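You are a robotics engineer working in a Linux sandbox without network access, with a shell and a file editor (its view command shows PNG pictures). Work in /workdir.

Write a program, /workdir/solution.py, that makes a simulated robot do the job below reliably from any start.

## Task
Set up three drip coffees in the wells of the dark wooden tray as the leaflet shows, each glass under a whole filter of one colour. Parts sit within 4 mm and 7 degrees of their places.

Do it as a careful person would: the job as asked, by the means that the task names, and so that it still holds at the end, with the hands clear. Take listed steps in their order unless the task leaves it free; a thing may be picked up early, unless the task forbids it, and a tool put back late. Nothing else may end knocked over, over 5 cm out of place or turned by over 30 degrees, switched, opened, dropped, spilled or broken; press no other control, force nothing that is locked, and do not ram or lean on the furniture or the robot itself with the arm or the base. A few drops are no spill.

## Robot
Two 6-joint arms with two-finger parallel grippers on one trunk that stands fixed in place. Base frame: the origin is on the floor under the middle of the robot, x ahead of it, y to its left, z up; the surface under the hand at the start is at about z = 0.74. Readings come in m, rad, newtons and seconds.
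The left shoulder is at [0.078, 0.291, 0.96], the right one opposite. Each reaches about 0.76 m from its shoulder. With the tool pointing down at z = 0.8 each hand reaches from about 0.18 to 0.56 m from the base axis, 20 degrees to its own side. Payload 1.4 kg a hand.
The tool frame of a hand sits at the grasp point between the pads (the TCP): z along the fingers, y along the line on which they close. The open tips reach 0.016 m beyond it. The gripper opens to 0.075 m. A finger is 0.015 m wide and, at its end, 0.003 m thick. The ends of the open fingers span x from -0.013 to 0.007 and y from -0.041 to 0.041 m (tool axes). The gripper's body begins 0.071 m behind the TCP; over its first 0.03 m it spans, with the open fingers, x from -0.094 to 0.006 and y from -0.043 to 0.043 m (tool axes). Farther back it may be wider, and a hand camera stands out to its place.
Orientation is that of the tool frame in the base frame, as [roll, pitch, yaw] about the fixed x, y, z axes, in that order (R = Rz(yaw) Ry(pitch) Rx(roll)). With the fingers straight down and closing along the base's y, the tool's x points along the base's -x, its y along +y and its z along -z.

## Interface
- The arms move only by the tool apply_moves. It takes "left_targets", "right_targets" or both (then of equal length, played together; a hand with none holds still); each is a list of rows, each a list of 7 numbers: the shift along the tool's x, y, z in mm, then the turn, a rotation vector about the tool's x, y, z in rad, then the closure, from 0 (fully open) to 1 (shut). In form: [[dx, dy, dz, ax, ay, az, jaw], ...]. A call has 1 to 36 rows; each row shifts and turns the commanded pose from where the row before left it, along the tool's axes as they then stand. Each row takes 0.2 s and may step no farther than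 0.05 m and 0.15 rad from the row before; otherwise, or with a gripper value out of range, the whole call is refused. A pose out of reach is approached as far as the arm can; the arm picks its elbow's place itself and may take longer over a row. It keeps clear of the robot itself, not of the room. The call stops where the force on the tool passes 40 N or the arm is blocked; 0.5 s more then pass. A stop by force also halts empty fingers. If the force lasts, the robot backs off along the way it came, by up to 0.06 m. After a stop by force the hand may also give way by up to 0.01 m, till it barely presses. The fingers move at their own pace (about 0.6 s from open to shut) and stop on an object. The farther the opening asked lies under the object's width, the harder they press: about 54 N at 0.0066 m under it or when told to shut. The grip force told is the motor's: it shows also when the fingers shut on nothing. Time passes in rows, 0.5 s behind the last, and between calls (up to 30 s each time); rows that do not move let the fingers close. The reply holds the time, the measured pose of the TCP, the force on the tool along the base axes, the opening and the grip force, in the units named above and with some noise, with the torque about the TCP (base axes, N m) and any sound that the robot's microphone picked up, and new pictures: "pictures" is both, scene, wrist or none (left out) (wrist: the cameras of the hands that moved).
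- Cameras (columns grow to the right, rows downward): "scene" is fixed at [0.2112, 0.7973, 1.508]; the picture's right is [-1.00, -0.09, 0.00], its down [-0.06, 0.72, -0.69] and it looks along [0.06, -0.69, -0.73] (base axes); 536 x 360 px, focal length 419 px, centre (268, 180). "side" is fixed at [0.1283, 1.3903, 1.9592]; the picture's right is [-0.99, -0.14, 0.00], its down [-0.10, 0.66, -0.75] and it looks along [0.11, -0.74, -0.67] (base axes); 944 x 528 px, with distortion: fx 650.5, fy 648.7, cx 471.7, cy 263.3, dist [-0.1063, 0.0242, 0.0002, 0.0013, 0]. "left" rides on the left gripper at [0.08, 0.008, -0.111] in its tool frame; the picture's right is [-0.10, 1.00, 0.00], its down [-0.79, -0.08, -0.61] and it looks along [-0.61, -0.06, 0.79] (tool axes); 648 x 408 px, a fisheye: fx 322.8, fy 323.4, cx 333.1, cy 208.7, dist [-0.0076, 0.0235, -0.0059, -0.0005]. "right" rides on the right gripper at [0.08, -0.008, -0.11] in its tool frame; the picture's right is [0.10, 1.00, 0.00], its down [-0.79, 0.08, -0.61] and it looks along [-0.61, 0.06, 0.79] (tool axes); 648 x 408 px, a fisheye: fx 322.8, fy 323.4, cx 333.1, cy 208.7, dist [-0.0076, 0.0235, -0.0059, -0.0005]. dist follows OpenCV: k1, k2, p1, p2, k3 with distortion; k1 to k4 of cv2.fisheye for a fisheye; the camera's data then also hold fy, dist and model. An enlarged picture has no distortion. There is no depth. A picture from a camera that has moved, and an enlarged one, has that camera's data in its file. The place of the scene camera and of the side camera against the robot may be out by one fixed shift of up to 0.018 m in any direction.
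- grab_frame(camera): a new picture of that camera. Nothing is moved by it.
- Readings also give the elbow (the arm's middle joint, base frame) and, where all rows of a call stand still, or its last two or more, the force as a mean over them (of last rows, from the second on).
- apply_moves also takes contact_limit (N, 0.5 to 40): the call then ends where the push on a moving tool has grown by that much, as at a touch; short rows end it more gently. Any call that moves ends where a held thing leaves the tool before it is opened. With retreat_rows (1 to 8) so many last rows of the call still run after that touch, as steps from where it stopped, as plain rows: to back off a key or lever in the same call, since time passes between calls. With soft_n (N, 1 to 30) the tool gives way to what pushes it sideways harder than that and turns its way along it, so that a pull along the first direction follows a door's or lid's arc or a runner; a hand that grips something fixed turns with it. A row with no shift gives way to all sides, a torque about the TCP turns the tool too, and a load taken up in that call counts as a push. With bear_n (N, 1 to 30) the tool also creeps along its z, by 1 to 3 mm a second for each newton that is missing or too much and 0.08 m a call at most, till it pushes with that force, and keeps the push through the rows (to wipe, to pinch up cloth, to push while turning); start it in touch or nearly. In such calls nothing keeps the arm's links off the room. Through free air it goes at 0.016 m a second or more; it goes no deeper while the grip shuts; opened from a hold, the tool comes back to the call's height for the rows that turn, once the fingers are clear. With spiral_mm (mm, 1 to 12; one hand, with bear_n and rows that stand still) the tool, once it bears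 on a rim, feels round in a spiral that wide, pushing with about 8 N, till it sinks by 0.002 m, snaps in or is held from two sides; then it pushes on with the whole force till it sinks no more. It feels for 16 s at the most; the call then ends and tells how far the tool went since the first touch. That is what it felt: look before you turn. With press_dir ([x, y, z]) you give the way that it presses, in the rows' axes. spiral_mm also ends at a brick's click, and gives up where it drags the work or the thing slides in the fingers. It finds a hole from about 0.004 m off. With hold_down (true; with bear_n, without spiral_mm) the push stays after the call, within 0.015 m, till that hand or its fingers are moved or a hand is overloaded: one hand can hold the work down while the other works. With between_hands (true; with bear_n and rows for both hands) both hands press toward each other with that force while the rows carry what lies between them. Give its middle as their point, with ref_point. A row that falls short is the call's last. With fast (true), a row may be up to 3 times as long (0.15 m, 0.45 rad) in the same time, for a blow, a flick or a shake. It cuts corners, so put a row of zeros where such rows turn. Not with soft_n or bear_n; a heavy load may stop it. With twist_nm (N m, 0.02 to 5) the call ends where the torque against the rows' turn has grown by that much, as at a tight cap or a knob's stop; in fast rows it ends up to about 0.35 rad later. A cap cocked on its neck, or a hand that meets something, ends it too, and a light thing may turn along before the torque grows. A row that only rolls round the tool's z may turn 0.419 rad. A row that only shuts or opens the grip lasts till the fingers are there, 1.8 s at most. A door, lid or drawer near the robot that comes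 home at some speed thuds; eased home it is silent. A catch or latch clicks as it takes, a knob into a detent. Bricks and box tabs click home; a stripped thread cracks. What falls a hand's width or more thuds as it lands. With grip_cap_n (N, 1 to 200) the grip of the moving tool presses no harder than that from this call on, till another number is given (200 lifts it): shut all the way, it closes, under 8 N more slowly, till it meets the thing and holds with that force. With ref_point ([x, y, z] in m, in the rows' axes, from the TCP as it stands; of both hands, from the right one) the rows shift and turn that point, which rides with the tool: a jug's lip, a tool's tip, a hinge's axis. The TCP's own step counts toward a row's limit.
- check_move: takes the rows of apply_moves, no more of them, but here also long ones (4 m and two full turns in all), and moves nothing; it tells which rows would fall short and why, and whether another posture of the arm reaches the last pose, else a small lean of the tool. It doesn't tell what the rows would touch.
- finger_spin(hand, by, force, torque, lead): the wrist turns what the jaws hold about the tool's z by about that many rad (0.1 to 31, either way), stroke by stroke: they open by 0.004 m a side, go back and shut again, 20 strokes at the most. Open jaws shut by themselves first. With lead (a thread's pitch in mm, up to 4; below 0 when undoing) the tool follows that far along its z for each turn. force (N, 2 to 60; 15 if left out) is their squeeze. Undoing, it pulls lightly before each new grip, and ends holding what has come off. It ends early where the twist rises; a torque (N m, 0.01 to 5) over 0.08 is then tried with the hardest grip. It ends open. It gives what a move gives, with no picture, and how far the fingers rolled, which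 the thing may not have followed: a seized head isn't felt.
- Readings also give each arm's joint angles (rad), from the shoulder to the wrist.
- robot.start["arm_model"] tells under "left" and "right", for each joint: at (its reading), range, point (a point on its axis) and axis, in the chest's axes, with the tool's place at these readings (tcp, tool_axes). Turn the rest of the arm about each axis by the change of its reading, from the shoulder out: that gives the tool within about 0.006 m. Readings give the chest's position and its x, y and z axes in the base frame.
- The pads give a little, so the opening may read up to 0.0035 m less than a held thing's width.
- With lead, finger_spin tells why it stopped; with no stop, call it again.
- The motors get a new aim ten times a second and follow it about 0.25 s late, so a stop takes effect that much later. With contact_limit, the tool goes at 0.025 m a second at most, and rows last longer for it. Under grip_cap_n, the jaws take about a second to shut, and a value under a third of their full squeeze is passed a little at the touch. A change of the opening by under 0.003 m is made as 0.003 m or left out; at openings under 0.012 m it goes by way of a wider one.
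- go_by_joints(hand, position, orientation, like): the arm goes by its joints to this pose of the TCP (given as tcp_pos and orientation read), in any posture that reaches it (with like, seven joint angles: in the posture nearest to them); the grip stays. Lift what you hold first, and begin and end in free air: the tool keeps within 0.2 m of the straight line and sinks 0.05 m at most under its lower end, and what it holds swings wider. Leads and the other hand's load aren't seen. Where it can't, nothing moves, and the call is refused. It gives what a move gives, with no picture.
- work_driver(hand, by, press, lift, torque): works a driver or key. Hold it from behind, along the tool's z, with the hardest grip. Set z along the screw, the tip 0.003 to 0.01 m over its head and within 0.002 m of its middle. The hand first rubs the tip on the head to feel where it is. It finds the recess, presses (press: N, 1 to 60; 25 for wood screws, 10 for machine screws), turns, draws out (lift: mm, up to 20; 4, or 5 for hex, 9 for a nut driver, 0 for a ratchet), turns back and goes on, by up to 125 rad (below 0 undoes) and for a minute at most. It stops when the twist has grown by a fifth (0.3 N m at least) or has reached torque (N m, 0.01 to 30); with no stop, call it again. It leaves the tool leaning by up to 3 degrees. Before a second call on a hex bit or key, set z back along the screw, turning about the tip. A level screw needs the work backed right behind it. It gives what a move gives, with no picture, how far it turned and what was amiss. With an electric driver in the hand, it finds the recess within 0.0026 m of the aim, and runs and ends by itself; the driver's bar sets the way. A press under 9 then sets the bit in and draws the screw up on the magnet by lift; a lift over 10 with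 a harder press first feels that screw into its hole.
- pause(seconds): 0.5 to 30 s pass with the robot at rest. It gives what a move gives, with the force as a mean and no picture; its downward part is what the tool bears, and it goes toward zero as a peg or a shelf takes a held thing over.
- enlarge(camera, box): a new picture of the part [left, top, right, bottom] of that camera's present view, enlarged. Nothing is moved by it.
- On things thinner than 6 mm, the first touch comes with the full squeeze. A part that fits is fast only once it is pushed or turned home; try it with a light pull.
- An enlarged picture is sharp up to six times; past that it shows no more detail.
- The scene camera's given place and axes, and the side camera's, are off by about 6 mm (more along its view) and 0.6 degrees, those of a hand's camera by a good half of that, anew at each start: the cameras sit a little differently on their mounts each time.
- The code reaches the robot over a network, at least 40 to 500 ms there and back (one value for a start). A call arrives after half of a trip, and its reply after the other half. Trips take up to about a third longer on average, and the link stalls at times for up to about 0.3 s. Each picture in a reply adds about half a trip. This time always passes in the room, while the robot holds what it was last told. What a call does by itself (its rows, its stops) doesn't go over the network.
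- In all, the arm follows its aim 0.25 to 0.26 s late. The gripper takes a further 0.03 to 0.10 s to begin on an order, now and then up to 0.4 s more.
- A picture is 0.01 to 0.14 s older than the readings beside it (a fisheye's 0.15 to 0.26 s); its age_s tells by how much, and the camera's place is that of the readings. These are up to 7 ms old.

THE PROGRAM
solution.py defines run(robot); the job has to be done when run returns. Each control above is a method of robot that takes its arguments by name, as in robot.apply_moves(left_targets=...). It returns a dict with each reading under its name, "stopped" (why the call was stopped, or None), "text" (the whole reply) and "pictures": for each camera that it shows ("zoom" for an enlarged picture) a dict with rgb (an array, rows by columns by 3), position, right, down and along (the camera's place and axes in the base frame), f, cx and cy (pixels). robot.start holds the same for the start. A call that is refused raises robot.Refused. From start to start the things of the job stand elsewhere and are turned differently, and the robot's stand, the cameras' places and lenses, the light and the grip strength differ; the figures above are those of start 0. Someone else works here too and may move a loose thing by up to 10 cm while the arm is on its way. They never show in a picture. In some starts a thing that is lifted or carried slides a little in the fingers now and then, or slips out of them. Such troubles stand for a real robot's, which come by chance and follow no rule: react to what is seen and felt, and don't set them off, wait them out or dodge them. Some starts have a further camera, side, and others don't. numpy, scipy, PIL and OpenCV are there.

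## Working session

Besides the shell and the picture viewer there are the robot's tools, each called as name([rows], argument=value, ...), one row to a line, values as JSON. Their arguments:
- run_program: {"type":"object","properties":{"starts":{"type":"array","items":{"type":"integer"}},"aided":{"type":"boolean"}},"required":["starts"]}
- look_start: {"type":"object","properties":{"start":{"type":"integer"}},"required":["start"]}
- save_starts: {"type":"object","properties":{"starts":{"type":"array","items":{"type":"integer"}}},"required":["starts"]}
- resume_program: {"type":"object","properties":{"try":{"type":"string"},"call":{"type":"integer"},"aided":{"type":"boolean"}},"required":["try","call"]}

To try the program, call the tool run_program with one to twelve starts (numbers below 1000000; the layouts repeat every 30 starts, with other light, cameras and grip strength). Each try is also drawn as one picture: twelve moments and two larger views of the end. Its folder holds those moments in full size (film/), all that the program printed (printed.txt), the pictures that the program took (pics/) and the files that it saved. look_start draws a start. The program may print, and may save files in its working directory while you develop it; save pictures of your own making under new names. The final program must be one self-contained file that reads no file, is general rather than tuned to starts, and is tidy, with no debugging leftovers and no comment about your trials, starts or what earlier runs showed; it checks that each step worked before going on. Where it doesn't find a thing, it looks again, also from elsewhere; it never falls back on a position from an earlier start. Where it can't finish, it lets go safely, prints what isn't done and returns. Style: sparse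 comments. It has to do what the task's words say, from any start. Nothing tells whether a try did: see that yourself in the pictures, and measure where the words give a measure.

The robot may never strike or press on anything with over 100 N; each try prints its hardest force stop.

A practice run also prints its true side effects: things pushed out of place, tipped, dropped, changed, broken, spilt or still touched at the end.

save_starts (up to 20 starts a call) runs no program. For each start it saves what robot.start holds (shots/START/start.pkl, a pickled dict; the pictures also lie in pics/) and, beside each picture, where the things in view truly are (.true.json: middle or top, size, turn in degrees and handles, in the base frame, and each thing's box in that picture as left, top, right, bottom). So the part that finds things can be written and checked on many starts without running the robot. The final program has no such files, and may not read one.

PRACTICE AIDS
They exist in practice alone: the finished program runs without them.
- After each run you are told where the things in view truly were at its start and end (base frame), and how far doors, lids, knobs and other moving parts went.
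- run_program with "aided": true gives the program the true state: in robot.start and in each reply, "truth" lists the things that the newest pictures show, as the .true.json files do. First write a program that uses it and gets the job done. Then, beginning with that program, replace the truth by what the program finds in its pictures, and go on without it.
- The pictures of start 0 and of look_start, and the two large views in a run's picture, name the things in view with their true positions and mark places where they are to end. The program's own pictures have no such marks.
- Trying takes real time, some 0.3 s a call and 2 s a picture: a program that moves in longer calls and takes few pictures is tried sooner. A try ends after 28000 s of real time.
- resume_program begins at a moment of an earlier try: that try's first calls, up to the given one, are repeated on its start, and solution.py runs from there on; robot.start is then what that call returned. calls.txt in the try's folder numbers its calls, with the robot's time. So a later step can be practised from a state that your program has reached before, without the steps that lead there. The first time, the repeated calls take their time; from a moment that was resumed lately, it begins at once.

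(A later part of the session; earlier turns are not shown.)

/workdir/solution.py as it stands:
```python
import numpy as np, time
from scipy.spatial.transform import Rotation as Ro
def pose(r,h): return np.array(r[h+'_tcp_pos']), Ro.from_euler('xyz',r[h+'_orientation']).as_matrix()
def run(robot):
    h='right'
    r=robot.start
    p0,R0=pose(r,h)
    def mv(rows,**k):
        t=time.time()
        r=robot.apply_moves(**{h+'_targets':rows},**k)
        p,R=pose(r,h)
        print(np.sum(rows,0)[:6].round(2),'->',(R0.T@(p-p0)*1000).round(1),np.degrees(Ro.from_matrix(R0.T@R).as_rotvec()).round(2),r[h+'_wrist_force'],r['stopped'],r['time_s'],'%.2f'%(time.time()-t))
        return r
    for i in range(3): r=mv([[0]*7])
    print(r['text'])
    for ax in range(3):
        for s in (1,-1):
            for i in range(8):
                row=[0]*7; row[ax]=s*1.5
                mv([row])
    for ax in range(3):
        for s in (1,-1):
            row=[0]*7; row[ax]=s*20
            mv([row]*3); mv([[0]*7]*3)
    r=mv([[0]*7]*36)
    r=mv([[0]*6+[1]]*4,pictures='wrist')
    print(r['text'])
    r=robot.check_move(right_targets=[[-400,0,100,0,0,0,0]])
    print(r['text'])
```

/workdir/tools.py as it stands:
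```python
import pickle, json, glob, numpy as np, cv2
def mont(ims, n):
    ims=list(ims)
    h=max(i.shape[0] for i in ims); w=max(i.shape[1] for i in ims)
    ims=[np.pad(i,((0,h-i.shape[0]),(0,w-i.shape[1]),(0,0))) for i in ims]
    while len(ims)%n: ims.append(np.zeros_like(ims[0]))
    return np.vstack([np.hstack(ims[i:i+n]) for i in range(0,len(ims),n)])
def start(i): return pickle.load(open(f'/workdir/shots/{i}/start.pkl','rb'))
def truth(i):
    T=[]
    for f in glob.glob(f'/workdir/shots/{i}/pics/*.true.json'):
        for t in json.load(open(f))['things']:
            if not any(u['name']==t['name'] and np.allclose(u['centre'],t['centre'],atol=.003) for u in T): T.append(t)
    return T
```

View /workdir/v/a.png

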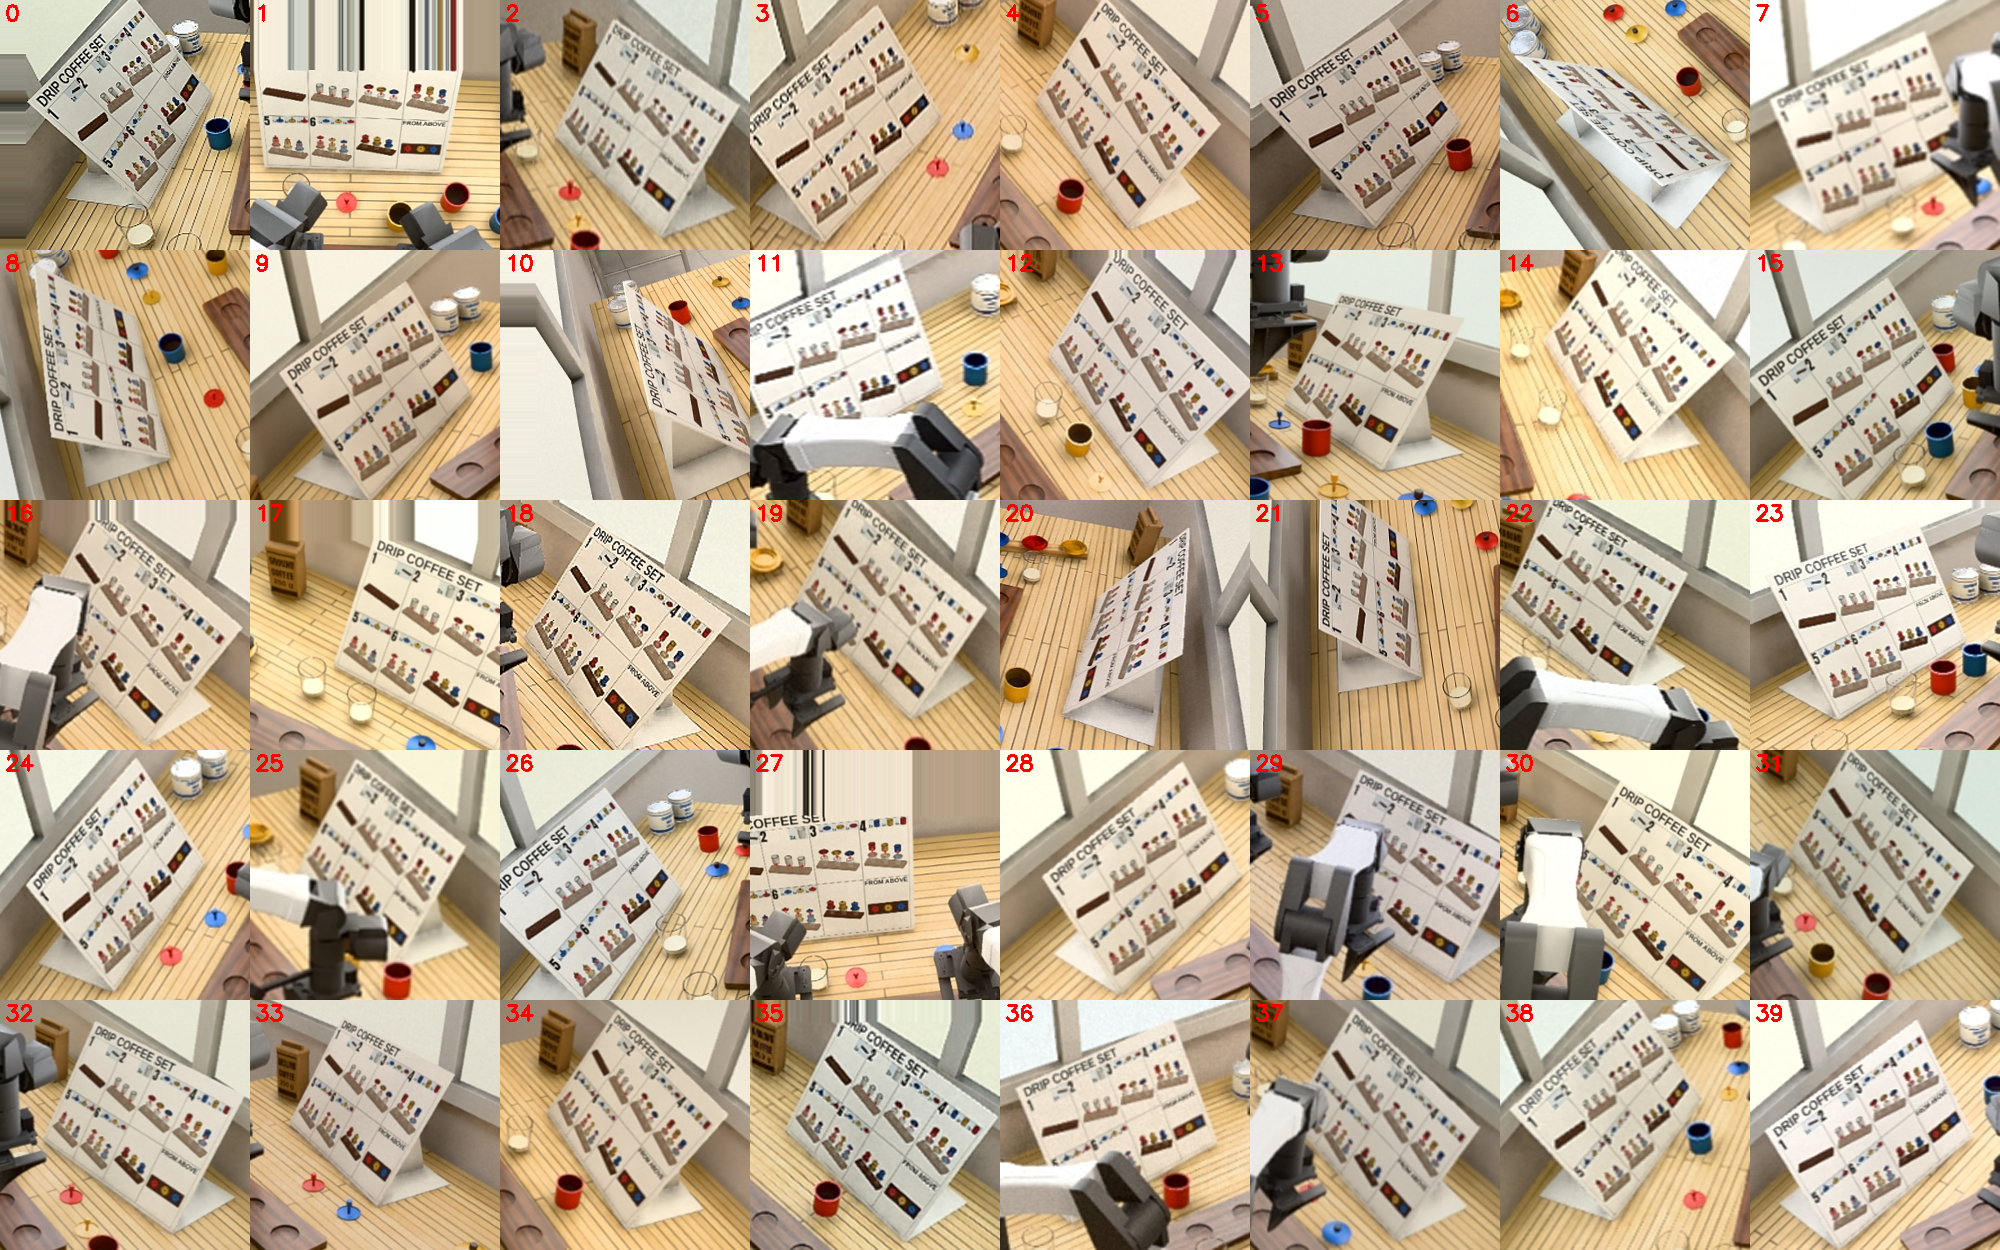

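run_program(starts=[0], aided=true)

```text
start 0: the program ran to its end; ended at 75 s after 66 calls; force stops 0; side effects: none; picture: runs/005_start0/film.png
truly, at the start (base frame, m): coffee tray middle [0.412, 0.048, 0.749], turned 95.0 degrees; coffee glass middle [0.273, 0.281, 0.779], turned 164.0 degrees; red filter plate middle [0.349, 0.43, 0.772], turned -89.0 degrees; red filter chamber middle [0.484, -0.232, 0.768], turned -47.0 degrees; red filter press middle [0.203, -0.113, 0.756], turned 118.0 degrees; red filter lid middle [0.318, -0.391, 0.754], turned 46.0 degrees; coffee glass middle [0.622, 0.258, 0.779], turned 136.0 degrees; gold filter plate middle [0.469, 0.432, 0.772], turned -89.0 degrees; gold filter chamber middle [0.294, -0.162, 0.768], turned 87.0 degrees; gold filter press middle [0.235, 0.042, 0.756], turned 26.0 degrees; gold filter lid middle [0.312, -0.272, 0.754], turned -101.0 degrees; coffee glass middle [0.501, 0.32, 0.779], turned -112.0 degrees; blue filter plate middle [0.229, 0.427, 0.772], turned -89.0 degrees; blue filter chamber middle [0.535, -0.045, 0.768], turned 101.0 degrees; blue filter press middle [0.252, 0.171, 0.756], turned 96.0 degrees; blue filter lid middle [0.534, -0.369, 0.754], turned 118.0 degrees
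truly, at the end (base frame, m): coffee tray middle [0.412, 0.048, 0.749], turned 95.0 degrees; coffee glass middle [0.273, 0.281, 0.779], turned 164.0 degrees; red filter plate middle [0.349, 0.43, 0.772], turned -89.0 degrees; red filter chamber middle [0.484, -0.232, 0.768], turned -47.0 degrees; red filter press middle [0.203, -0.113, 0.756], turned 118.0 degrees; red filter lid middle [0.318, -0.391, 0.754], turned 46.0 degrees; coffee glass middle [0.622, 0.258, 0.779], turned 136.0 degrees; gold filter plate middle [0.469, 0.432, 0.772], turned -89.0 degrees; gold filter chamber middle [0.294, -0.162, 0.768], turned 87.0 degrees; gold filter press middle [0.235, 0.042, 0.756], turned 26.0 degrees; gold filter lid middle [0.312, -0.272, 0.754], turned -101.0 degrees; coffee glass middle [0.501, 0.32, 0.779], turned -112.0 degrees; blue filter plate middle [0.229, 0.427, 0.772], turned -89.0 degrees; blue filter chamber middle [0.535, -0.045, 0.768], turned 101.0 degrees; blue filter press middle [0.252, 0.171, 0.756], turned 96.0 degrees; blue filter lid middle [0.534, -0.369, 0.754], turned 118.0 degrees
.23 0.34 0.23] [-0.6, -0.2, -2.0] None 46.1 0.31
[ 0.   0.  -1.5  0.   0.   0. ] -> [1.  0.8 7.9] [0.34 0.45 0.24] [-0.7, 0.3, -2.0] None 47.0 0.24
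[ 0.   0.  -1.5  0.   0.   0. ] -> [0.1 1.  5.7] [0.23 0.34 0.23] [-1.1, 0.6, -1.8] None 47.9 0.24
[60  0  0  0  0  0] -> [60.2 -1.5  1. ] [ 0.52  0.75 -0.28] [4.3, 2.9, 1.1] None 49.2 0.30
[0 0 0 0 0 0] -> [60.3 -1.6  1.1] [ 0.52  0.86 -0.28] [3.5, 1.9, 1.9] None 50.6 0.28
[-60   0   0   0   0   0] -> [ 0.7  1.3 -0.4] [-0.51 -0.64  0.33] [-4.7, -2.4, -2.4] None 52.0 0.43
[0 0 0 0 0 0] -> [ 0.6  1.  -0.9] [-0.4  -0.64  0.27] [-4.7, -1.5, -1.8] None 53.3 0.29
[ 0 60  0  0  0  0] -> [-0.3 58.2 -2.3] [-0.69 -0.51 -0.3 ] [-4.5, -3.8, -1.8] None 54.6 0.32
[0 0 0 0 0 0] -> [-0.5 59.1 -2.2] [-0.69 -0.62 -0.3 ] [-3.9, -3.3, -2.4] None 55.9 0.29
[  0 -60   0   0   0   0] -> [1.2 1.  1.6] [0.51 0.86 0.24] [4.8, 3.3, 2.1] None 57.3 0.42
[0 0 0 0 0 0] -> [1.5 0.8 2.7] [0.63 0.86 0.24] [2.2, 2.4, 0.5] None 58.6 0.27
[ 0  0 60  0  0  0] -> [ 0.2  1.2 53.5] [-0.4  -0.63  0.22] [0.4, 1.2, 2.5] None 60.0 0.33
[0 0 0 0 0 0] -> [ 0.3  1.1 53.5] [-0.4  -0.63  0.22] [0.1, 0.2, 2.5] None 61.3 0.28
[  0   0 -60   0   0   0] -> [1.2 0.3 7.9] [0.51 0.8  0.24] [-2.3, -0.9, -2.4] None 62.6 0.42
[0 0 0 0 0 0] -> [0.9 0.5 7.8] [0.4  0.68 0.24] [-0.4, 0.8, -2.8] None 64.0 0.28
[0 0 0 0 0 0] -> [0.5 0.7 7.2] [0.4  0.57 0.24] [0.6, 0.4, -2.1] None 71.9 1.43
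[0 0 0 0 0 0] -> [0.5 0.4 6. ] [0.4  0.57 0.01] [2.1, 0.9, -0.9] None 74.0 1.19
time_s: 74.0
left_tcp_pos: [0.2951, 0.1573, 1.0217]
left_orientation: [-3.126, 0.007, 3.14]
left_wrist_force: [-0.2, 0.8, -1.0]
left_mean force: [0.07, 0.15, 0.12]
left_moment: [-0.01, -0.02, -0.01]
left_opening: 0.0751
left_gripper_force: 0.0
left_joint angles: [0.466, 0.159, 0.0, 1.487, 1.484, 1.559, 0.464]
left_elbow: [0.1149, 0.272, 1.2211]
right_tcp_pos: [0.3174, -0.0994, 0.9545]
right_orientation: [3.131, -0.007, -3.136]
right_wrist_force: [2.1, 0.9, -0.9]
right_mean force: [1.01, 0.83, -0.83]
right_moment: [0.03, -0.03, 0.03]
right_opening: 0.0
right_gripper_force: 40.0
right_joint angles: [0.583, 0.347, 0.0, 1.517, 1.276, 1.559, 0.578]
right_elbow: [0.1518, -0.239, 1.2081]
right joints allow a turn about the tool's z of: [1.396, -2.793]
chest position: [-0.0001, -0.0001, 0.96]
chest axes: [[1.0, 0.0, 0.0], [0.0, 1.0, 0.0], [0.0, 0.0, 1.0]]
right hand would fall short: row 1 (row 1: joint 4 at its end (1 is at the shoulder); short by 0.265 m and 0.0 rad; no clear posture reaches the last pose from here)
```

```bash
cd /workdir; d=$(ls -d runs/* | tail -1); cat $d/printed.txt | cut -c1-200
```

```text
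[0 0 0 0 0 0] -> [0. 0. 0.] [0. 0. 0.] [1.0, -0.2, -0.6] None 0.9 0.21
[0 0 0 0 0 0] -> [0. 0. 0.] [0. 0. 0.] [0.6, -0.4, -0.2] None 1.8 0.26
[0 0 0 0 0 0] -> [0. 0. 0.] [0. 0. 0.] [0.9, -0.4, 0.7] None 2.7 0.29
time_s: 2.7
left_tcp_pos: [0.2952, 0.1574, 1.0217]
left_orientation: [-3.126, 0.007, 3.14]
left_wrist_force: [0.0, -0.1, -0.3]
left_mean force: [0.25, -0.13, -0.12]
left_moment: [0.01, 0.03, -0.01]
left_opening: 0.0751
left_gripper_force: 0.0
left_joint angles: [0.466, 0.159, 0.0, 1.487, 1.484, 1.56, 0.464]
left_elbow: [0.1149, 0.272, 1.2211]
right_tcp_pos: [0.3179, -0.0999, 0.9605]
right_orientation: [3.124, 0.003, -3.136]
right_wrist_force: [0.9, -0.4, 0.7]
right_mean force: [-0.09, 0.06, 0.09]
right_moment: [-0.01, -0.04, -0.01]
right_opening: 0.0751
right_gripper_force: 0.0
right_joint angles: [0.579, 0.335, 0.0, 1.508, 1.285, 1.557, 0.574]
right_elbow: [0.149, -0.2409, 1.2089]
right joints allow a turn about the tool's z of: [1.396, -2.793]
chest position: [-0.0001, -0.0001, 0.96]
chest axes: [[1.0, 0.0, 0.0], [0.0, 1.0, 0.0], [0.0, 0.0, 1.0]]
[1.5 0.  0.  0.  0.  0. ] -> [ 0.5  0.8 -0.2] [-0.11 -0.11 -0.06] [4.3, 1.9, 1.9] None 3.7 0.28
[1.5 0.  0.  0.  0.  0. ] -> [ 1.9 -0.1  0.9] [ 0.11  0.17 -0.05] [3.0, 1.0, 0.3] None 4.6 0.28
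[1.5 0.  0.  0.  0.  0. ] -> [ 2.6 -0.6  1.7] [ 0.23  0.35 -0.11] [4.5, 2.5, 1.4] None 5.5 0.27
[1.5 0.  0.  0.  0.  0. ] -> [ 5.5 -1.1  2.9] [ 0.4   0.69 -0.16] [2.9, 2.3, 1.0] None 6.5 0.39
[1.5 0.  0.  0.  0.  0. ] -> [ 6.6 -1.5  2.4] [ 0.4   0.69 -0.16] [3.3, 2.0, 0.2] None 7.4 0.23
[1.5 0.  0.  0.  0.  0. ] -> [ 8.5 -1.4  2.7] [ 0.52  0.75 -0.28] [2.8, 1.7, 1.5] None 8.4 0.22
[1.5 0.  0.  0.  0.  0. ] -> [10.2 -1.4  2.8] [ 0.52  0.86 -0.28] [4.4, 1.5, 1.4] None 9.3 0.22
[1.5 0.  0.  0.  0.  0. ] -> [11.3 -1.1  2.5] [ 0.52  0.75 -0.28] [2.8, 2.4, 1.1] None 10.3 0.24
[-1.5  0.   0.   0.   0.   0. ] -> [11.  -1.1  2.6] [ 0.52  0.75 -0.28] [2.6, 1.6, 1.0] None 11.2 0.30
[-1.5  0.   0.   0.   0.   0. ] -> [10.8 -1.4  2.6] [ 0.52  0.75 -0.16] [2.0, 1.3, 0.2] None 12.2 0.29
[-1.5  0.   0.   0.   0.   0. ] -> [10.8 -1.5  2.6] [ 0.52  0.75 -0.16] [-1.1, -0.8, -1.2] None 13.2 0.21
[-1.5  0.   0.   0.   0.   0. ] -> [ 9.7 -2.   2.1] [ 0.52  0.75 -0.05] [-4.3, -2.1, -3.3] None 14.1 0.21
[-1.5  0.   0.   0.   0.   0. ] -> [ 8.7 -1.6  1.5] [0.29 0.57 0.01] [-3.0, -0.7, -1.0] None 15.0 0.21
[-1.5  0.   0.   0.   0.   0. ] -> [ 6.5 -0.6 -0.6] [0.11 0.06 0.  ] [-3.9, -1.9, -1.6] None 16.0 0.22
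[-1.5  0.   0.   0.   0.   0. ] -> [ 4.2  0.  -1.3] [-0.11 -0.12  0.11] [-3.8, -2.1, -1.0] None 16.9 0.22
[-1.5  0.   0.   0.   0.   0. ] -> [ 2.9  0.4 -0.9] [-0.11 -0.12  0.23] [-3.6, -1.5, -1.2] None 17.9 0.30
[0.  1.5 0.  0.  0.  0. ] -> [ 3.   0.8 -0.8] [-0.11 -0.12  0.11] [-3.9, -1.9, -1.6] None 18.8 0.23
[0.  1.5 0.  0.  0.  0. ] -> [ 2.5  1.9 -1.1] [-0.11 -0.23  0.05] [-3.2, -2.0, -1.7] None 19.8 0.24
[0.  1.5 0.  0.  0.  0. ] -> [ 2.   2.7 -1.1] [-0.17 -0.23  0.05] [-4.0, -1.8, -1.4] None 20.7 0.23
[0.  1.5 0.  0.  0.  0. ] -> [ 0.8  4.  -1.1] [-0.17 -0.34 -0.12] [-3.0, -0.7, -1.8] None 21.6 0.21
[0.  1.5 0.  0.  0.  0. ] -> [ 0.4  5.7 -1. ] [-0.29 -0.34 -0.18] [-4.6, -3.9, -2.3] None 22.5 0.22
[0.  1.5 0.  0.  0.  0. ] -> [ 0.5  6.9 -1.1] [-0.29 -0.45 -0.18] [-3.1, -2.3, -0.2] None 23.5 0.31
[0.  1.5 0.  0.  0.  0. ] -> [ 0.2  8.6 -1. ] [-0.29 -0.45 -0.3 ] [-6.6, -5.5, -2.6] None 24.4 0.21
[0.  1.5 0.  0.  0.  0. ] -> [ 0.4 10.6 -0.7] [-0.4  -0.45 -0.3 ] [-4.0, -2.8, -1.0] None 25.3 0.22
[ 0.  -1.5  0.   0.   0.   0. ] -> [ 0.  10.2 -0.7] [-0.4  -0.51 -0.18] [-2.8, -1.9, -1.3] None 26.3 0.20
[ 0.  -1.5  0.   0.   0.   0. ] -> [-0.3  9.7 -0.6] [-0.4  -0.51 -0.07] [-1.3, -1.4, -0.4] None 27.2 0.20
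[ 0.  -1.5  0.   0.   0.   0. ] -> [-0.7  9.2 -0.6] [-0.4  -0.52 -0.01] [-0.4, -1.2, -0.5] None 28.1 0.20
[ 0.  -1.5  0.   0.   0.   0. ] -> [-1.   8.9 -0.8] [-0.4  -0.52 -0.01] [0.1, 0.5, -0.5] None 29.1 0.27
[ 0.  -1.5  0.   0.   0.   0. ] -> [-1.2  7.6 -0.7] [-0.4  -0.52  0.22] [2.3, 2.7, 1.8] None 30.1 0.22
[ 0.  -1.5  0.   0.   0.   0. ] -> [-1.1  6.7  0.4] [-0.17 -0.35  0.22] [1.3, 2.1, 1.0] None 31.1 0.23
[ 0.  -1.5  0.   0.   0.   0. ] -> [-0.8  5.   1.3] [-0.11 -0.12  0.28] [2.6, 2.3, 1.2] None 32.0 0.22
[ 0.  -1.5  0.   0.   0.   0. ] -> [-1.3  3.2  1.7] [ 0.   -0.06  0.34] [2.3, 2.7, 0.9] None 33.0 0.23
[0.  0.  1.5 0.  0.  0. ] -> [0.4 1.8 3.5] [0.23 0.4  0.35] [-0.4, 0.5, -0.6] None 33.9 0.21
[0.  0.  1.5 0.  0.  0. ] -> [1.2 1.3 4.3] [0.4  0.57 0.24] [-0.4, 0.0, -0.6] None 34.8 0.28
[0.  0.  1.5 0.  0.  0. ] -> [1.2 1.2 5.2] [0.4  0.57 0.24] [2.9, 2.0, 0.5] None 35.7 0.23
[0.  0.  1.5 0.  0.  0. ] -> [1.7 0.8 6.4] [0.4  0.63 0.36] [2.4, 1.9, 1.9] None 36.7 0.25
[0.  0.  1.5 0.  0.  0. ] -> [1.2 0.7 7. ] [0.4  0.57 0.24] [1.0, 2.5, 1.0] None 37.6 0.21
[0.  0.  1.5 0.  0.  0. ] -> [2.1 0.7 9.5] [0.4  0.63 0.24] [-1.7, -1.1, -0.7] None 38.5 0.22
[0.  0.  1.5 0.  0.  0. ] -> [ 0.7  1.1 10.2] [0.34 0.4  0.24] [2.6, 1.7, 1.5] None 39.5 0.24
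[0.  0.  1.5 0.  0.  0. ] -> [ 0.8  0.8 11.6] [0.34 0.45 0.24] [2.2, 1.6, 1.6] None 40.4 0.30
[ 0.   0.  -1.5  0.   0.   0. ] -> [ 0.9  0.7 11.5] [0.34 0.45 0.24] [1.4, 2.4, 0.5] None 41.4 0.21
[ 0.   0.  -1.5  0.   0.   0. ] -> [ 1.1  0.5 11.2] [0.34 0.45 0.24] [1.1, 2.0, -0.9] None 42.3 0.24
[ 0.   0.  -1.5  0.   0.   0. ] -> [ 1.1  0.5 11.3] [0.34 0.45 0.24] [0.7, 0.7, -1.1] None 43.2 0.22
[ 0.   0.  -1.5  0.   0.   0. ] -> [ 1.6  0.7 11.5] [0.4  0.57 0.24] [-1.7, -0.6, -2.7] None 44.2 0.23
[ 0.   0.  -1.5  0.   0.   0. ] -> [0.9 0.6 9.9] [0.29 0.45 0.24] [-0.9, 0.0, -0.8] None 45.1 0.21
[ 0.   0.  -1.5  0.   0.   0. ] -> [0.3 1.  8.6] [0.23 0.34 0.23] [-0.6, -0.2, -2.0] None 46.1 0.31
[ 0.   0.  -1.5  0.   0.   0. ] -> [1.  0.8 7.9] [0.34 0.45 0.24] [-0.7, 0.3, -2.0] None 47.0 0.24
[ 0.   0.  -1.5  0.   0.   0. ] -> [0.1 1.  5.7] [0.23 0.34 0.23] [-1.1, 0.6, -1.8] None 47.9 0.24
[60  0  0  0  0  0] -> [60.2 -1.5  1. ] [ 0.52  0.75 -0.28] [4.3, 2.9, 1.1] None 49.2 0.30
[0 0 0 0 0 0] -> [60.3 -1.6  1.1] [ 0.52  0.86 -0.28] [3.5, 1.9, 1.9] None 50.6 0.28
[-60   0   0   0   0   0] -> [ 0.7  1.3 -0.4] [-0.51 -0.64  0.33] [-4.7, -2.4, -2.4] None 52.0 0.43
[0 0 0 0 0 0] -> [ 0.6  1.  -0.9] [-0.4  -0.64  0.27] [-4.7, -1.5, -1.8] None 53.3 0.29
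[ 0 60  0  0  0  0] -> [-0.3 58.2 -2.3] [-0.69 -0.51 -0.3 ] [-4.5, -3.8, -1.8] None 54.6 0.32
[0 0 0 0 0 0] -> [-0.5 59.1 -2.2] [-0.69 -0.62 -0.3 ] [-3.9, -3.3, -2.4] None 55.9 0.29
[  0 -60   0   0   0   0] -> [1.2 1.  1.6] [0.51 0.86 0.24] [4.8, 3.3, 2.1] None 57.3 0.42
[0 0 0 0 0 0] -> [1.5 0.8 2.7] [0.63 0.86 0.24] [2.2, 2.4, 0.5] None 58.6 0.27
[ 0  0 60  0  0  0] -> [ 0.2  1.2 53.5] [-0.4  -0.63  0.22] [0.4, 1.2, 2.5] None 60.0 0.33
[0 0 0 0 0 0] -> [ 0.3  1.1 53.5] [-0.4  -0.63  0.22] [0.1, 0.2, 2.5] None 61.3 0.28
[  0   0 -60   0   0   0] -> [1.2 0.3 7.9] [0.51 0.8  0.24] [-2.3, -0.9, -2.4] None 62.6 0.42
[0 0 0 0 0 0] -> [0.9 0.5 7.8] [0.4  0.68 0.24] [-0.4, 0.8, -2.8] None 64.0 0.28
[0 0 0 0 0 0] -> [0.5 0.7 7.2] [0.4  0.57 0.24] [0.6, 0.4, -2.1] None 71.9 1.43
[0 0 0 0 0 0] -> [0.5 0.4 6. ] [0.4  0.57 0.01] [2.1, 0.9, -0.9] None 74.0 1.19
time_s: 74.0
left_tcp_pos: [0.2951, 0.1573, 1.0217]
left_orientation: [-3.126, 0.007, 3.14]
left_wrist_force: [-0.2, 0.8, -1.0]
left_mean force: [0.07, 0.15, 0.12]
left_moment: [-0.01, -0.02, -0.01]
left_opening: 0.0751
left_gripper_force: 0.0
left_joint angles: [0.466, 0.159, 0.0, 1.487, 1.484, 1.559, 0.464]
left_elbow: [0.1149, 0.272, 1.2211]
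right_tcp_pos: [0.3174, -0.0994, 0.9545]
right_orientation: [3.131, -0.007, -3.136]
right_wrist_force: [2.1, 0.9, -0.9]
right_mean force: [1.01, 0.83, -0.83]
right_moment: [0.03, -0.03, 0.03]
right_opening: 0.0
right_gripper_force: 40.0
right_joint angles: [0.583, 0.347, 0.0, 1.517, 1.276, 1.559, 0.578]
right_elbow: [0.1518, -0.239, 1.2081]
right joints allow a turn about the tool's z of: [1.396, -2.793]
chest position: [-0.0001, -0.0001, 0.96]
chest axes: [[1.0, 0.0, 0.0], [0.0, 1.0, 0.0], [0.0, 0.0, 1.0]]
right hand would fall short: row 1 (row 1: joint 4 at its end (1 is at the shoulder); short by 0.265 m and 0.0 rad; no clear posture reaches the last pose from here)
```

```bash
mkdir -p /workdir/dev; cd /workdir; cat > dev/kin0.py <<'EOF'
import numpy as np, time, pickle
from scipy.spatial.transform import Rotation as Ro
UP = np.array([0.0, 0.0, 1.0])
def unit(v):
    v = np.asarray(v, float)
    return v / np.linalg.norm(v, axis=-1, keepdims=True)
def rot(v): return Ro.from_rotvec(v).as_matrix()
def rotvec(R): return Ro.from_matrix(R).as_rotvec()
def tool_rot(heading, tilt):
    c, s, ct, st = np.cos(heading), np.sin(heading), np.cos(tilt), np.sin(tilt)
    return np.array([[-ct * c, -s, st * c], [-ct * s, c, st * s], [-st, 0.0, -ct]])
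class Chain:
    def __init__(self, model, chest):
        P = np.array(model["point"]) + chest
        A = np.array(model["axis"]); q = np.array(model["at"]); rng = np.array(model["range"])
        tcp = np.array(model["tcp"]) + chest; R = np.array(model["tool_axes"]).T
        self.base = np.array([P[0, 0], P[0, 1], P[1, 2]])
        n = unit(A[1]); out = np.cross(n, UP)
        flat = lambda v: np.array([v @ out, v[2]])
        self.reach0 = flat(P[1] - self.base)[0]
        wrist = P[6] + unit(A[6]) * ((P[5] - P[6]) @ unit(A[6]))
        self.links = [np.linalg.norm(flat(v)) for v in (P[3] - P[1], P[4] - P[3], wrist - P[4])]
        self.wrist = R.T @ (wrist - tcp)
        now = self.ik(tcp, R)[0]
        sign = np.array([A[0, 2], 1, 1, 1, 1, 1.0])
        k = [0, 1, 3, 4, 5, 6]
        self.now=now; self.q=q[k]
        lim = now[:, None] + (rng[k] - q[k, None]) * sign[:, None]
        self.lo, self.hi = lim.min(1), lim.max(1)
    def ik(self, p, R):
        w = p + R @ self.wrist - self.base
        az = np.arctan2(w[..., 1], w[..., 0])
        out = np.stack([np.cos(az), np.sin(az), 0 * az], -1)
        n = np.stack([-np.sin(az), np.cos(az), 0 * az], -1)
        z, y = R[..., 2], R[..., 1]
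        pitch = np.arctan2((z * out).sum(-1), z[..., 2]) % (2 * np.pi)
        yaw = np.arcsin(np.clip((z * n).sum(-1), -1, 1))
        side = np.cross(n, z); side = side / np.maximum(np.linalg.norm(side, axis=-1, keepdims=True), 1e-9)
        roll = np.arctan2(-(y * side).sum(-1), (y * np.cross(z, side)).sum(-1))
        a, b, c = self.links
        r = (w * out).sum(-1) - self.reach0 - c * np.sin(pitch)
        h = w[..., 2] - c * np.cos(pitch)
        d = np.hypot(r, h)
        bend = np.arccos(np.clip((d * d - a * a - b * b) / (2 * a * b), -1, 1))
        sh = np.arctan2(r, h) - np.arctan2(b * np.sin(bend), a + b * np.cos(bend))
        return np.stack([az, sh, bend, pitch - sh - bend, yaw, roll], -1), a + b - d
    def fk(self, q):
        az, sh, bend, wp, yaw, roll = q
        out = np.array([np.cos(az), np.sin(az), 0]); 
        ang = np.cumsum([sh, bend, wp])
        w = self.base + out * (self.reach0 + np.sin(ang) @ self.links) + UP * (np.cos(ang) @ self.links)
        R = rot(az * UP) @ rot([0, ang[2], 0]) @ rot([-yaw, 0, 0]) @ rot(roll * UP)
        return w - R @ self.wrist, R
class Hand:
    def __init__(s, robot, name):
        s.robot, s.name = robot, name
        s.ch = Chain(robot.start["arm_model"][name], np.array(robot.start["chest position"]))
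        s.read(robot.start); s.cp, s.cR = s.p.copy(), s.R.copy(); s.jaw = 0.0
    def read(s, r):
        s.r = r; s.p = np.array(r[s.name + "_tcp_pos"]); s.R = Ro.from_euler("xyz", r[s.name + "_orientation"]).as_matrix()
    def go(s, p, R, step=0.04, still=1, **k):
        p = np.array(p, float); rv = rotvec(s.cR.T @ R); n = int(max(np.linalg.norm(p - s.cp) / step, np.linalg.norm(rv) / 0.12)) + 1
        rows = []; p0, R0 = s.cp, s.cR
        for i in range(1, n + 1):
            pi, Ri = p0 + (p - p0) * i / n, R0 @ rot(rv * i / n)
            rows.append([*map(float, s.cR.T @ (pi - s.cp) * 1000), *map(float, rotvec(s.cR.T @ Ri)), s.jaw]); s.cp, s.cR = pi, Ri
        rows += [[0] * 6 + [s.jaw]] * still
        for i in range(0, len(rows), 36):
            r = s.robot.apply_moves(**{s.name + "_targets": rows[i:i + 36]}, **k)
        s.read(r)
        if r["stopped"]: print("STOP", r["stopped"])
        return r
    def radial(s, p):
        d = np.array(p) - s.ch.base
        return np.arctan2(d[1], d[0])
    def settle(s, p, R, n=2):
        for i in range(n):
            r = s.go(s.cp + (p - s.p), rot(rotvec(R @ s.R.T)) @ s.cR)
        return r
EOF
python3 -c "
import sys; sys.path.insert(0,'dev')
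from kin0 import *; from tools import *
np.set_printoptions(precision=4,suppress=True)
for i in (0,3,9):
  s=start(i)
  for h in ('left','right'):
    c=Chain(s['arm_model'][h],np.array(s['chest position']))
    p=np.array(s[h+'_tcp_pos']); R=Ro.from_euler('xyz',s[h+'_orientation']).as_matrix()
    q,m=c.ik(p,R); p2,R2=c.fk(q)
    print(h,c.base,c.reach0,np.array(c.links),c.wrist,'\n  ',c.now,c.q,c.lo,c.hi,np.abs(p2-p).max(),np.abs(R2-R).max())
ims=[]
for i in range(12):
    im=start(i)['pictures']['left']['rgb'][140:300,200:480,::-1].copy(); im=cv2.resize(im,None,fx=2,fy=2,interpolation=cv2.INTER_CUBIC)
    for u in (112,444): cv2.drawMarker(im,(u,50),(0,255,0),0,20)
    ims.append(im)
cv2.imwrite('v/a.png',mont(ims,3))
"
```

```text
left [0.0599 0.2999 0.96  ] 0.01994590862715507 [0.264  0.2523 0.0739] [-0.0441 -0.0001 -0.1663] 
   [-0.4669  0.1584  1.2466  1.7236 -0.011  -0.4653] [0.4667 0.1581 1.4869 1.4835 1.5596 0.4651] [-3.0196 -1.5356 -0.2053 -1.2959 -1.5358 -2.9899] [2.5829 2.0598 2.8141 1.7759 1.536  1.1291] 0.0 2.220446049250313e-16
right [ 0.0599 -0.3001  0.96  ] 0.01999720060495452 [0.2641 0.2522 0.074 ] [-0.044  -0.     -0.1663] 
   [0.5801 0.3359 1.2674 1.5253 0.0129 0.5746] [0.5802 0.3358 1.5078 1.2851 1.5579 0.5747] [-2.5832 -1.5357 -0.2055 -1.2957 -1.5101 -2.0596] [3.0194 2.0596 2.8139 1.7761 1.5617 2.0594] 1.1102230246251565e-16 3.3306690738754696e-16
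left [0.0599 0.3001 0.9601] 0.019996858675703142 [0.264  0.2523 0.074 ] [-0.0441  0.     -0.1663] 
   [0.5391 0.0921 1.3495 1.7036 0.0022 0.5375] [-0.539   0.092   1.5897  1.4636  1.5731 -0.5374] [-3.0193 -1.5358 -0.2052 -1.2959 -1.536  -0.9846] [2.5832 2.0596 2.8142 1.7759 1.5358 3.1344] 5.551115123125783e-17 3.942159099157294e-16
right [ 0.0599 -0.2999  0.9601] 0.01997288520224891 [0.264  0.2522 0.074 ] [-0.0441 -0.     -0.1664] 
   [-0.6105  0.0813  1.3595  1.6914 -0.0099 -0.605 ] [-0.6105  0.081   1.6001  1.4512  1.5807 -0.6051] [-2.5831 -1.5355 -0.2058 -1.2957 -1.5557 -2.0594] [3.0194 2.0598 2.8137 1.7761 1.516  2.0596] 0.0 2.220446049250313e-16
left [0.0602 0.2999 0.96  ] 0.019998413467489554 [0.264  0.2522 0.074 ] [-0.044   0.     -0.1663] 
   [-0.5976  0.3731  1.2164  1.5376  0.0103 -0.5958] [0.5976 0.3731 1.4563 1.2976 1.5811 0.5957] [-3.0194 -1.5359 -0.205  -1.2959 -1.5358 -3.251 ] [2.5831 2.0595 2.8144 1.7758 1.5359 0.868 ] 1.6653345369377348e-16 4.614364446098307e-16
right [ 0.0602 -0.3001  0.96  ] 0.01995820331221326 [0.264  0.2522 0.0739] [-0.044   0.0001 -0.1664] 
   [0.3419 0.3211 1.2933 1.5096 0.0104 0.3421] [0.3417 0.321  1.5336 1.2694 1.5603 0.3419] [-2.5829 -1.5357 -0.2054 -1.2957 -1.515  -2.0593] [3.0196 2.0596 2.814  1.7761 1.5568 2.0597] 5.551115123125783e-17 5.551115123125783e-16
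```

View /workdir/v/a.png

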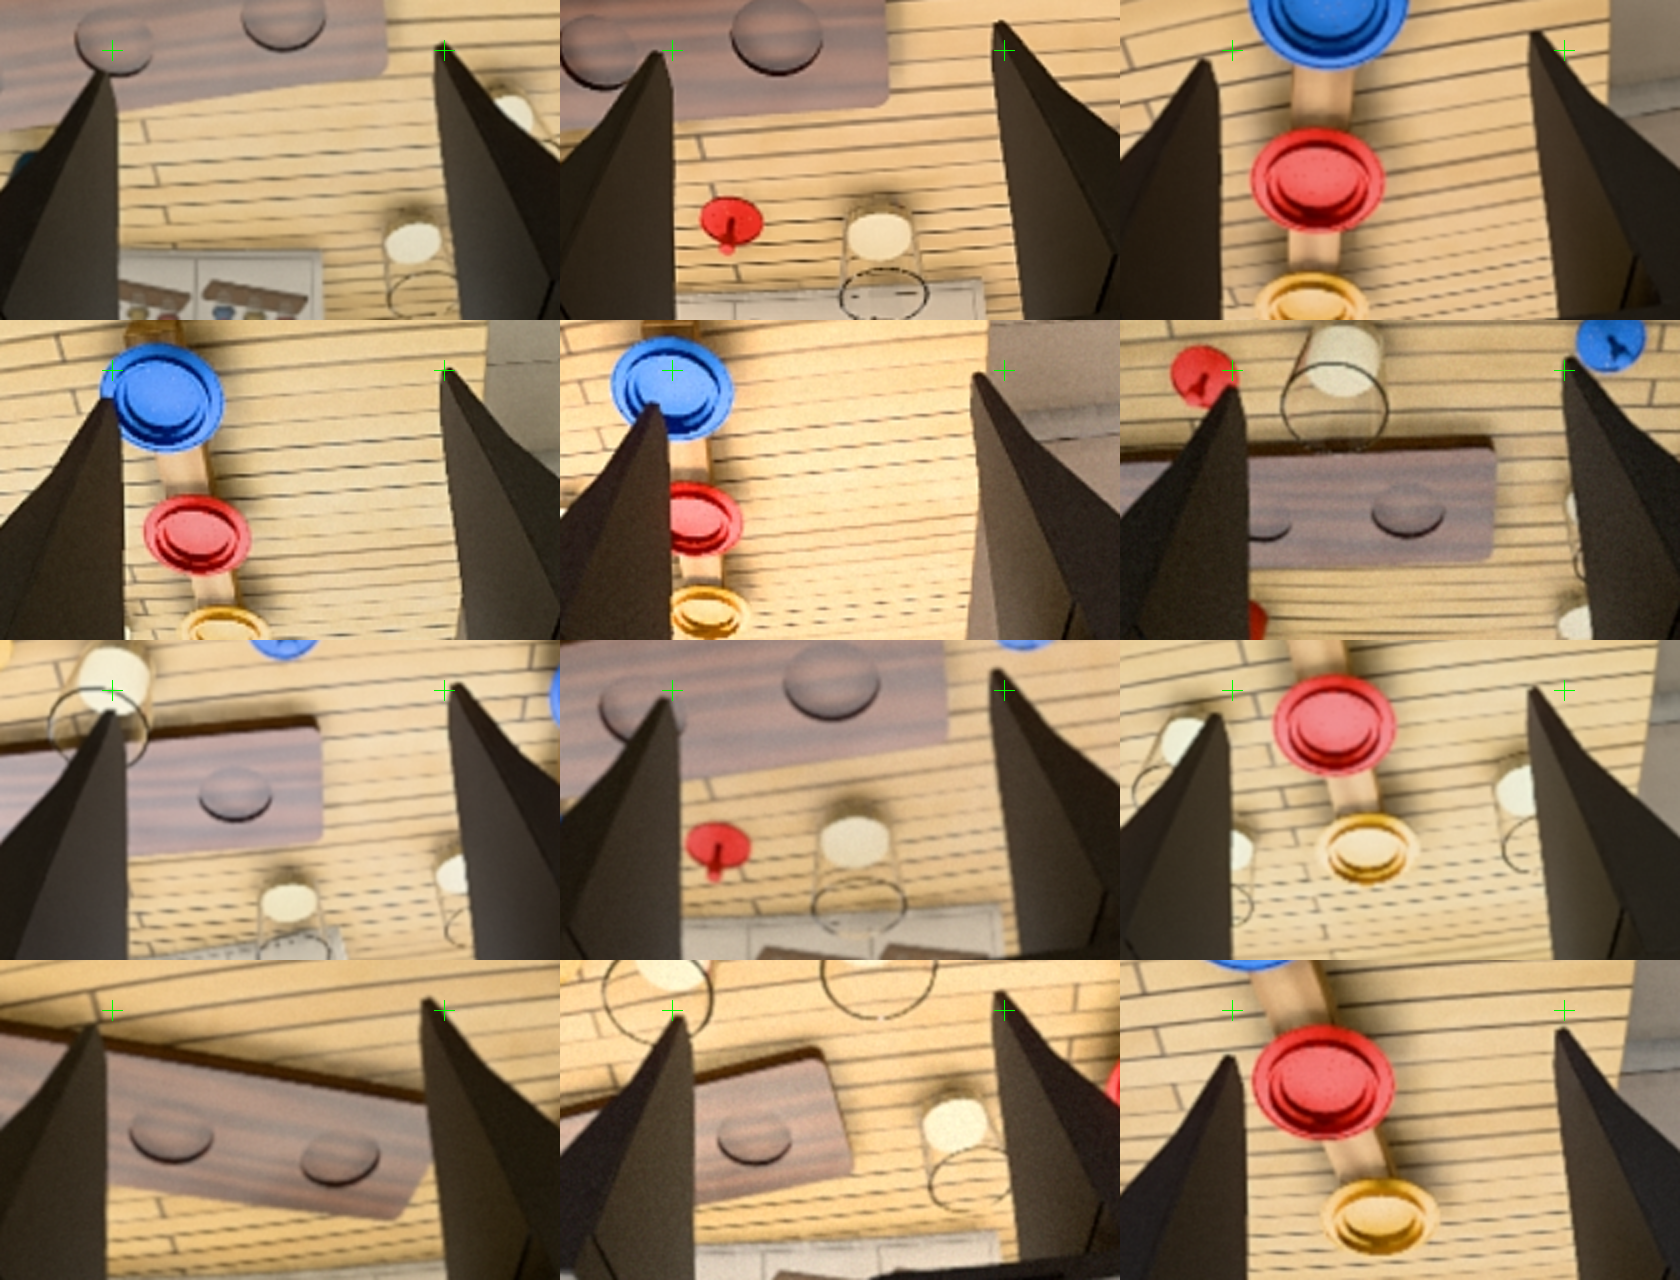

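```bash
cd /workdir; sed -i 's/sign = np.array(\[A\[0, 2\], 1, 1, 1, 1, 1.0\])/sign = np.sign([A[0, 2], 1, 1, 1, A[5] @ np.cross(R[:, 2], n), A[6] @ R[:, 2]])/' dev/kin0.py
python3 -c "
import sys; sys.path.insert(0,'dev')
from kin0 import *; from tools import *
np.set_printoptions(precision=4,suppress=True)
for i in (0,3):
  s=start(i)
  for h in ('left','right'):
    c=Chain(s['arm_model'][h],np.array(s['chest position'])); print(c.lo,c.hi)
"
cat dev/kin0.py > solution.py; cat >> solution.py <<'EOF'
def run(robot):
    L=Hand(robot,'left'); sc=robot.start['pictures']['scene']; out=[]
    def zoom(X,w):
        d=X-sc['position']; z=d@sc['along']; u=sc['cx']+sc['f']*(d@sc['right'])/z; v=sc['cy']+sc['f']*(d@sc['down'])/z
        k=sc['f']/z*w/2
        b=[int(np.clip(u-k,0,535)),int(np.clip(v-k*.67,0,359)),int(np.clip(u+k,1,536)),int(np.clip(v+k*.67,1,360))]
        r=robot.enlarge(camera='scene',box=b); out.append(dict(pic=r['pictures']['zoom'],p=L.p,R=L.R,op=L.r['left_opening']))
    p=np.array([0.38,0.42,1.0]); v=unit(p+[0,0,.05]-sc['position'])
    z=unit(-UP-v*(v@-UP))
    Rs=[np.array([np.cross(-v,z),-v,z]).T, np.array([v,np.cross(z,v),z]).T, np.array([-v,np.cross(z,-v),z]).T]
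    for R in Rs:
        q,m=L.ch.ik(p,R); print(q,m)
        if (q<L.ch.lo).any() or (q>L.ch.hi).any(): continue
        L.go(p,R); L.settle(p,R)
        zoom(L.p-L.R[:,2]*.1,.45); zoom(L.p-L.R[:,2]*.04,.2)
        for j in (0.0,0.5,1.0):
            L.jaw=j; L.go(L.cp,L.cR,still=3); zoom(L.p-L.R[:,2]*.01,.11)
        L.jaw=0.
    pickle.dump(out,open('grip.pkl','wb'))
EOF
```

```text
[-3.0196 -1.5356 -0.2053 -1.2959 -1.5358 -2.0596] [2.5829 2.0598 2.8141 1.7759 1.536  2.0594]
[-2.5832 -1.5357 -0.2055 -1.2957 -1.5359 -2.0596] [3.0194 2.0596 2.8139 1.7761 1.5359 2.0594]
[-3.0193 -1.5358 -0.2052 -1.2959 -1.536  -2.0594] [2.5832 2.0596 2.8142 1.7759 1.5358 2.0596]
[-2.5831 -1.5355 -0.2058 -1.2957 -1.5359 -2.0594] [3.0194 2.0598 2.8137 1.7761 1.5359 2.0596]
```

run_program(starts=[5], aided=true)

```text
start 5: the program ran to its end; ended at 27 s after 33 calls; force stops 0; side effects: none; picture: runs/006_start5/film.png
truly, at the start (base frame, m): coffee tray middle [0.541, 0.14, 0.749], turned -89.0 degrees; coffee glass middle [0.412, 0.218, 0.779], turned -132.0 degrees; red filter plate middle [0.533, 0.519, 0.772], turned -93.0 degrees; red filter chamber middle [0.677, 0.094, 0.768], turned -71.0 degrees; red filter press middle [0.427, 0.118, 0.756], turned -59.0 degrees; red filter lid middle [0.465, -0.235, 0.754], turned 65.0 degrees; coffee glass middle [0.535, 0.399, 0.779], turned 143.0 degrees; gold filter plate middle [0.653, 0.513, 0.772], turned -93.0 degrees; gold filter chamber middle [0.393, 0.003, 0.768], turned 5.0 degrees; gold filter press middle [0.436, -0.136, 0.756], turned 66.0 degrees; gold filter lid middle [0.572, -0.283, 0.754], turned 125.0 degrees; coffee glass middle [0.677, 0.412, 0.779], turned 154.0 degrees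; blue filter plate middle [0.413, 0.524, 0.772], turned -93.0 degrees; blue filter chamber middle [0.541, -0.12, 0.768], turned -82.0 degrees; blue filter press middle [0.407, 0.396, 0.756], turned -19.0 degrees; blue filter lid middle [0.631, -0.186, 0.754], turned -1.0 degrees
truly, at the end (base frame, m): coffee tray middle [0.541, 0.14, 0.749], turned -89.0 degrees; coffee glass middle [0.412, 0.218, 0.779], turned -132.0 degrees; red filter plate middle [0.533, 0.519, 0.772], turned -93.0 degrees; red filter chamber middle [0.677, 0.094, 0.768], turned -71.0 degrees; red filter press middle [0.427, 0.118, 0.756], turned -59.0 degrees; red filter lid middle [0.465, -0.235, 0.754], turned 65.0 degrees; coffee glass middle [0.535, 0.399, 0.779], turned 143.0 degrees; gold filter plate middle [0.653, 0.513, 0.772], turned -93.0 degrees; gold filter chamber middle [0.393, 0.003, 0.768], turned 5.0 degrees; gold filter press middle [0.436, -0.136, 0.756], turned 66.0 degrees; gold filter lid middle [0.572, -0.283, 0.754], turned 125.0 degrees; coffee glass middle [0.677, 0.412, 0.779], turned 154.0 degrees; blue filter plate middle [0.413, 0.524, 0.772], turned -93.0 degrees; blue filter chamber middle [0.541, -0.12, 0.768], turned -82.0 degrees; blue filter press middle [0.407, 0.396, 0.756], turned -19.0 degrees; blue filter lid middle [0.631, -0.186, 0.754], turned -1.0 degrees
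[ 0.1041601   0.42306379  1.09022838  1.65457633  0.55710929 -0.04966625] 0.07477720745899175
[ 0.21027077  0.23070641  1.25487592  1.61616718  0.55638841 -1.49545629] 0.09826859599843152
[-0.01179409  0.28441726  1.37275763  1.58230379  0.54990271  1.38505734] 0.11683462265662414
```

```bash
cd /workdir; d=$(ls -d runs/* | tail -1); ls $d; cat $d/printed.txt | cut -c1-200; python3 -c "
from tools import *
f=glob.glob('$d/**/grip.pkl',recursive=True)[0]
D=pickle.load(open(f,'rb')); ims=[]
for d in D:
    p=d['pic']; im=p['rgb'][:,:,::-1].copy(); im=(255*(im/255.)**.6).astype(np.uint8)
    def P(x):
        X=d['p']+d['R']@np.array(x)-p['position']; z=X@p['along']; return int(p['cx']+p['f']*X@p['right']/z),int(p['cy']+p['f']*X@p['down']/z)
    for a,c in (((.02,0,0),(0,0,255)),((0,.02,0),(0,255,0)),((0,0,.02),(255,0,0))): cv2.line(im,P((0,0,0)),P(a),c,1)
    ims.append(im)
cv2.imwrite('v/a.png',mont(ims,3))
"
```

```text
calls.txt
film
film.png
grip.pkl
pics
printed.txt
solution.py
[ 0.1041601   0.42306379  1.09022838  1.65457633  0.55710929 -0.04966625] 0.07477720745899175
[ 0.21027077  0.23070641  1.25487592  1.61616718  0.55638841 -1.49545629] 0.09826859599843152
[-0.01179409  0.28441726  1.37275763  1.58230379  0.54990271  1.38505734] 0.11683462265662414
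```

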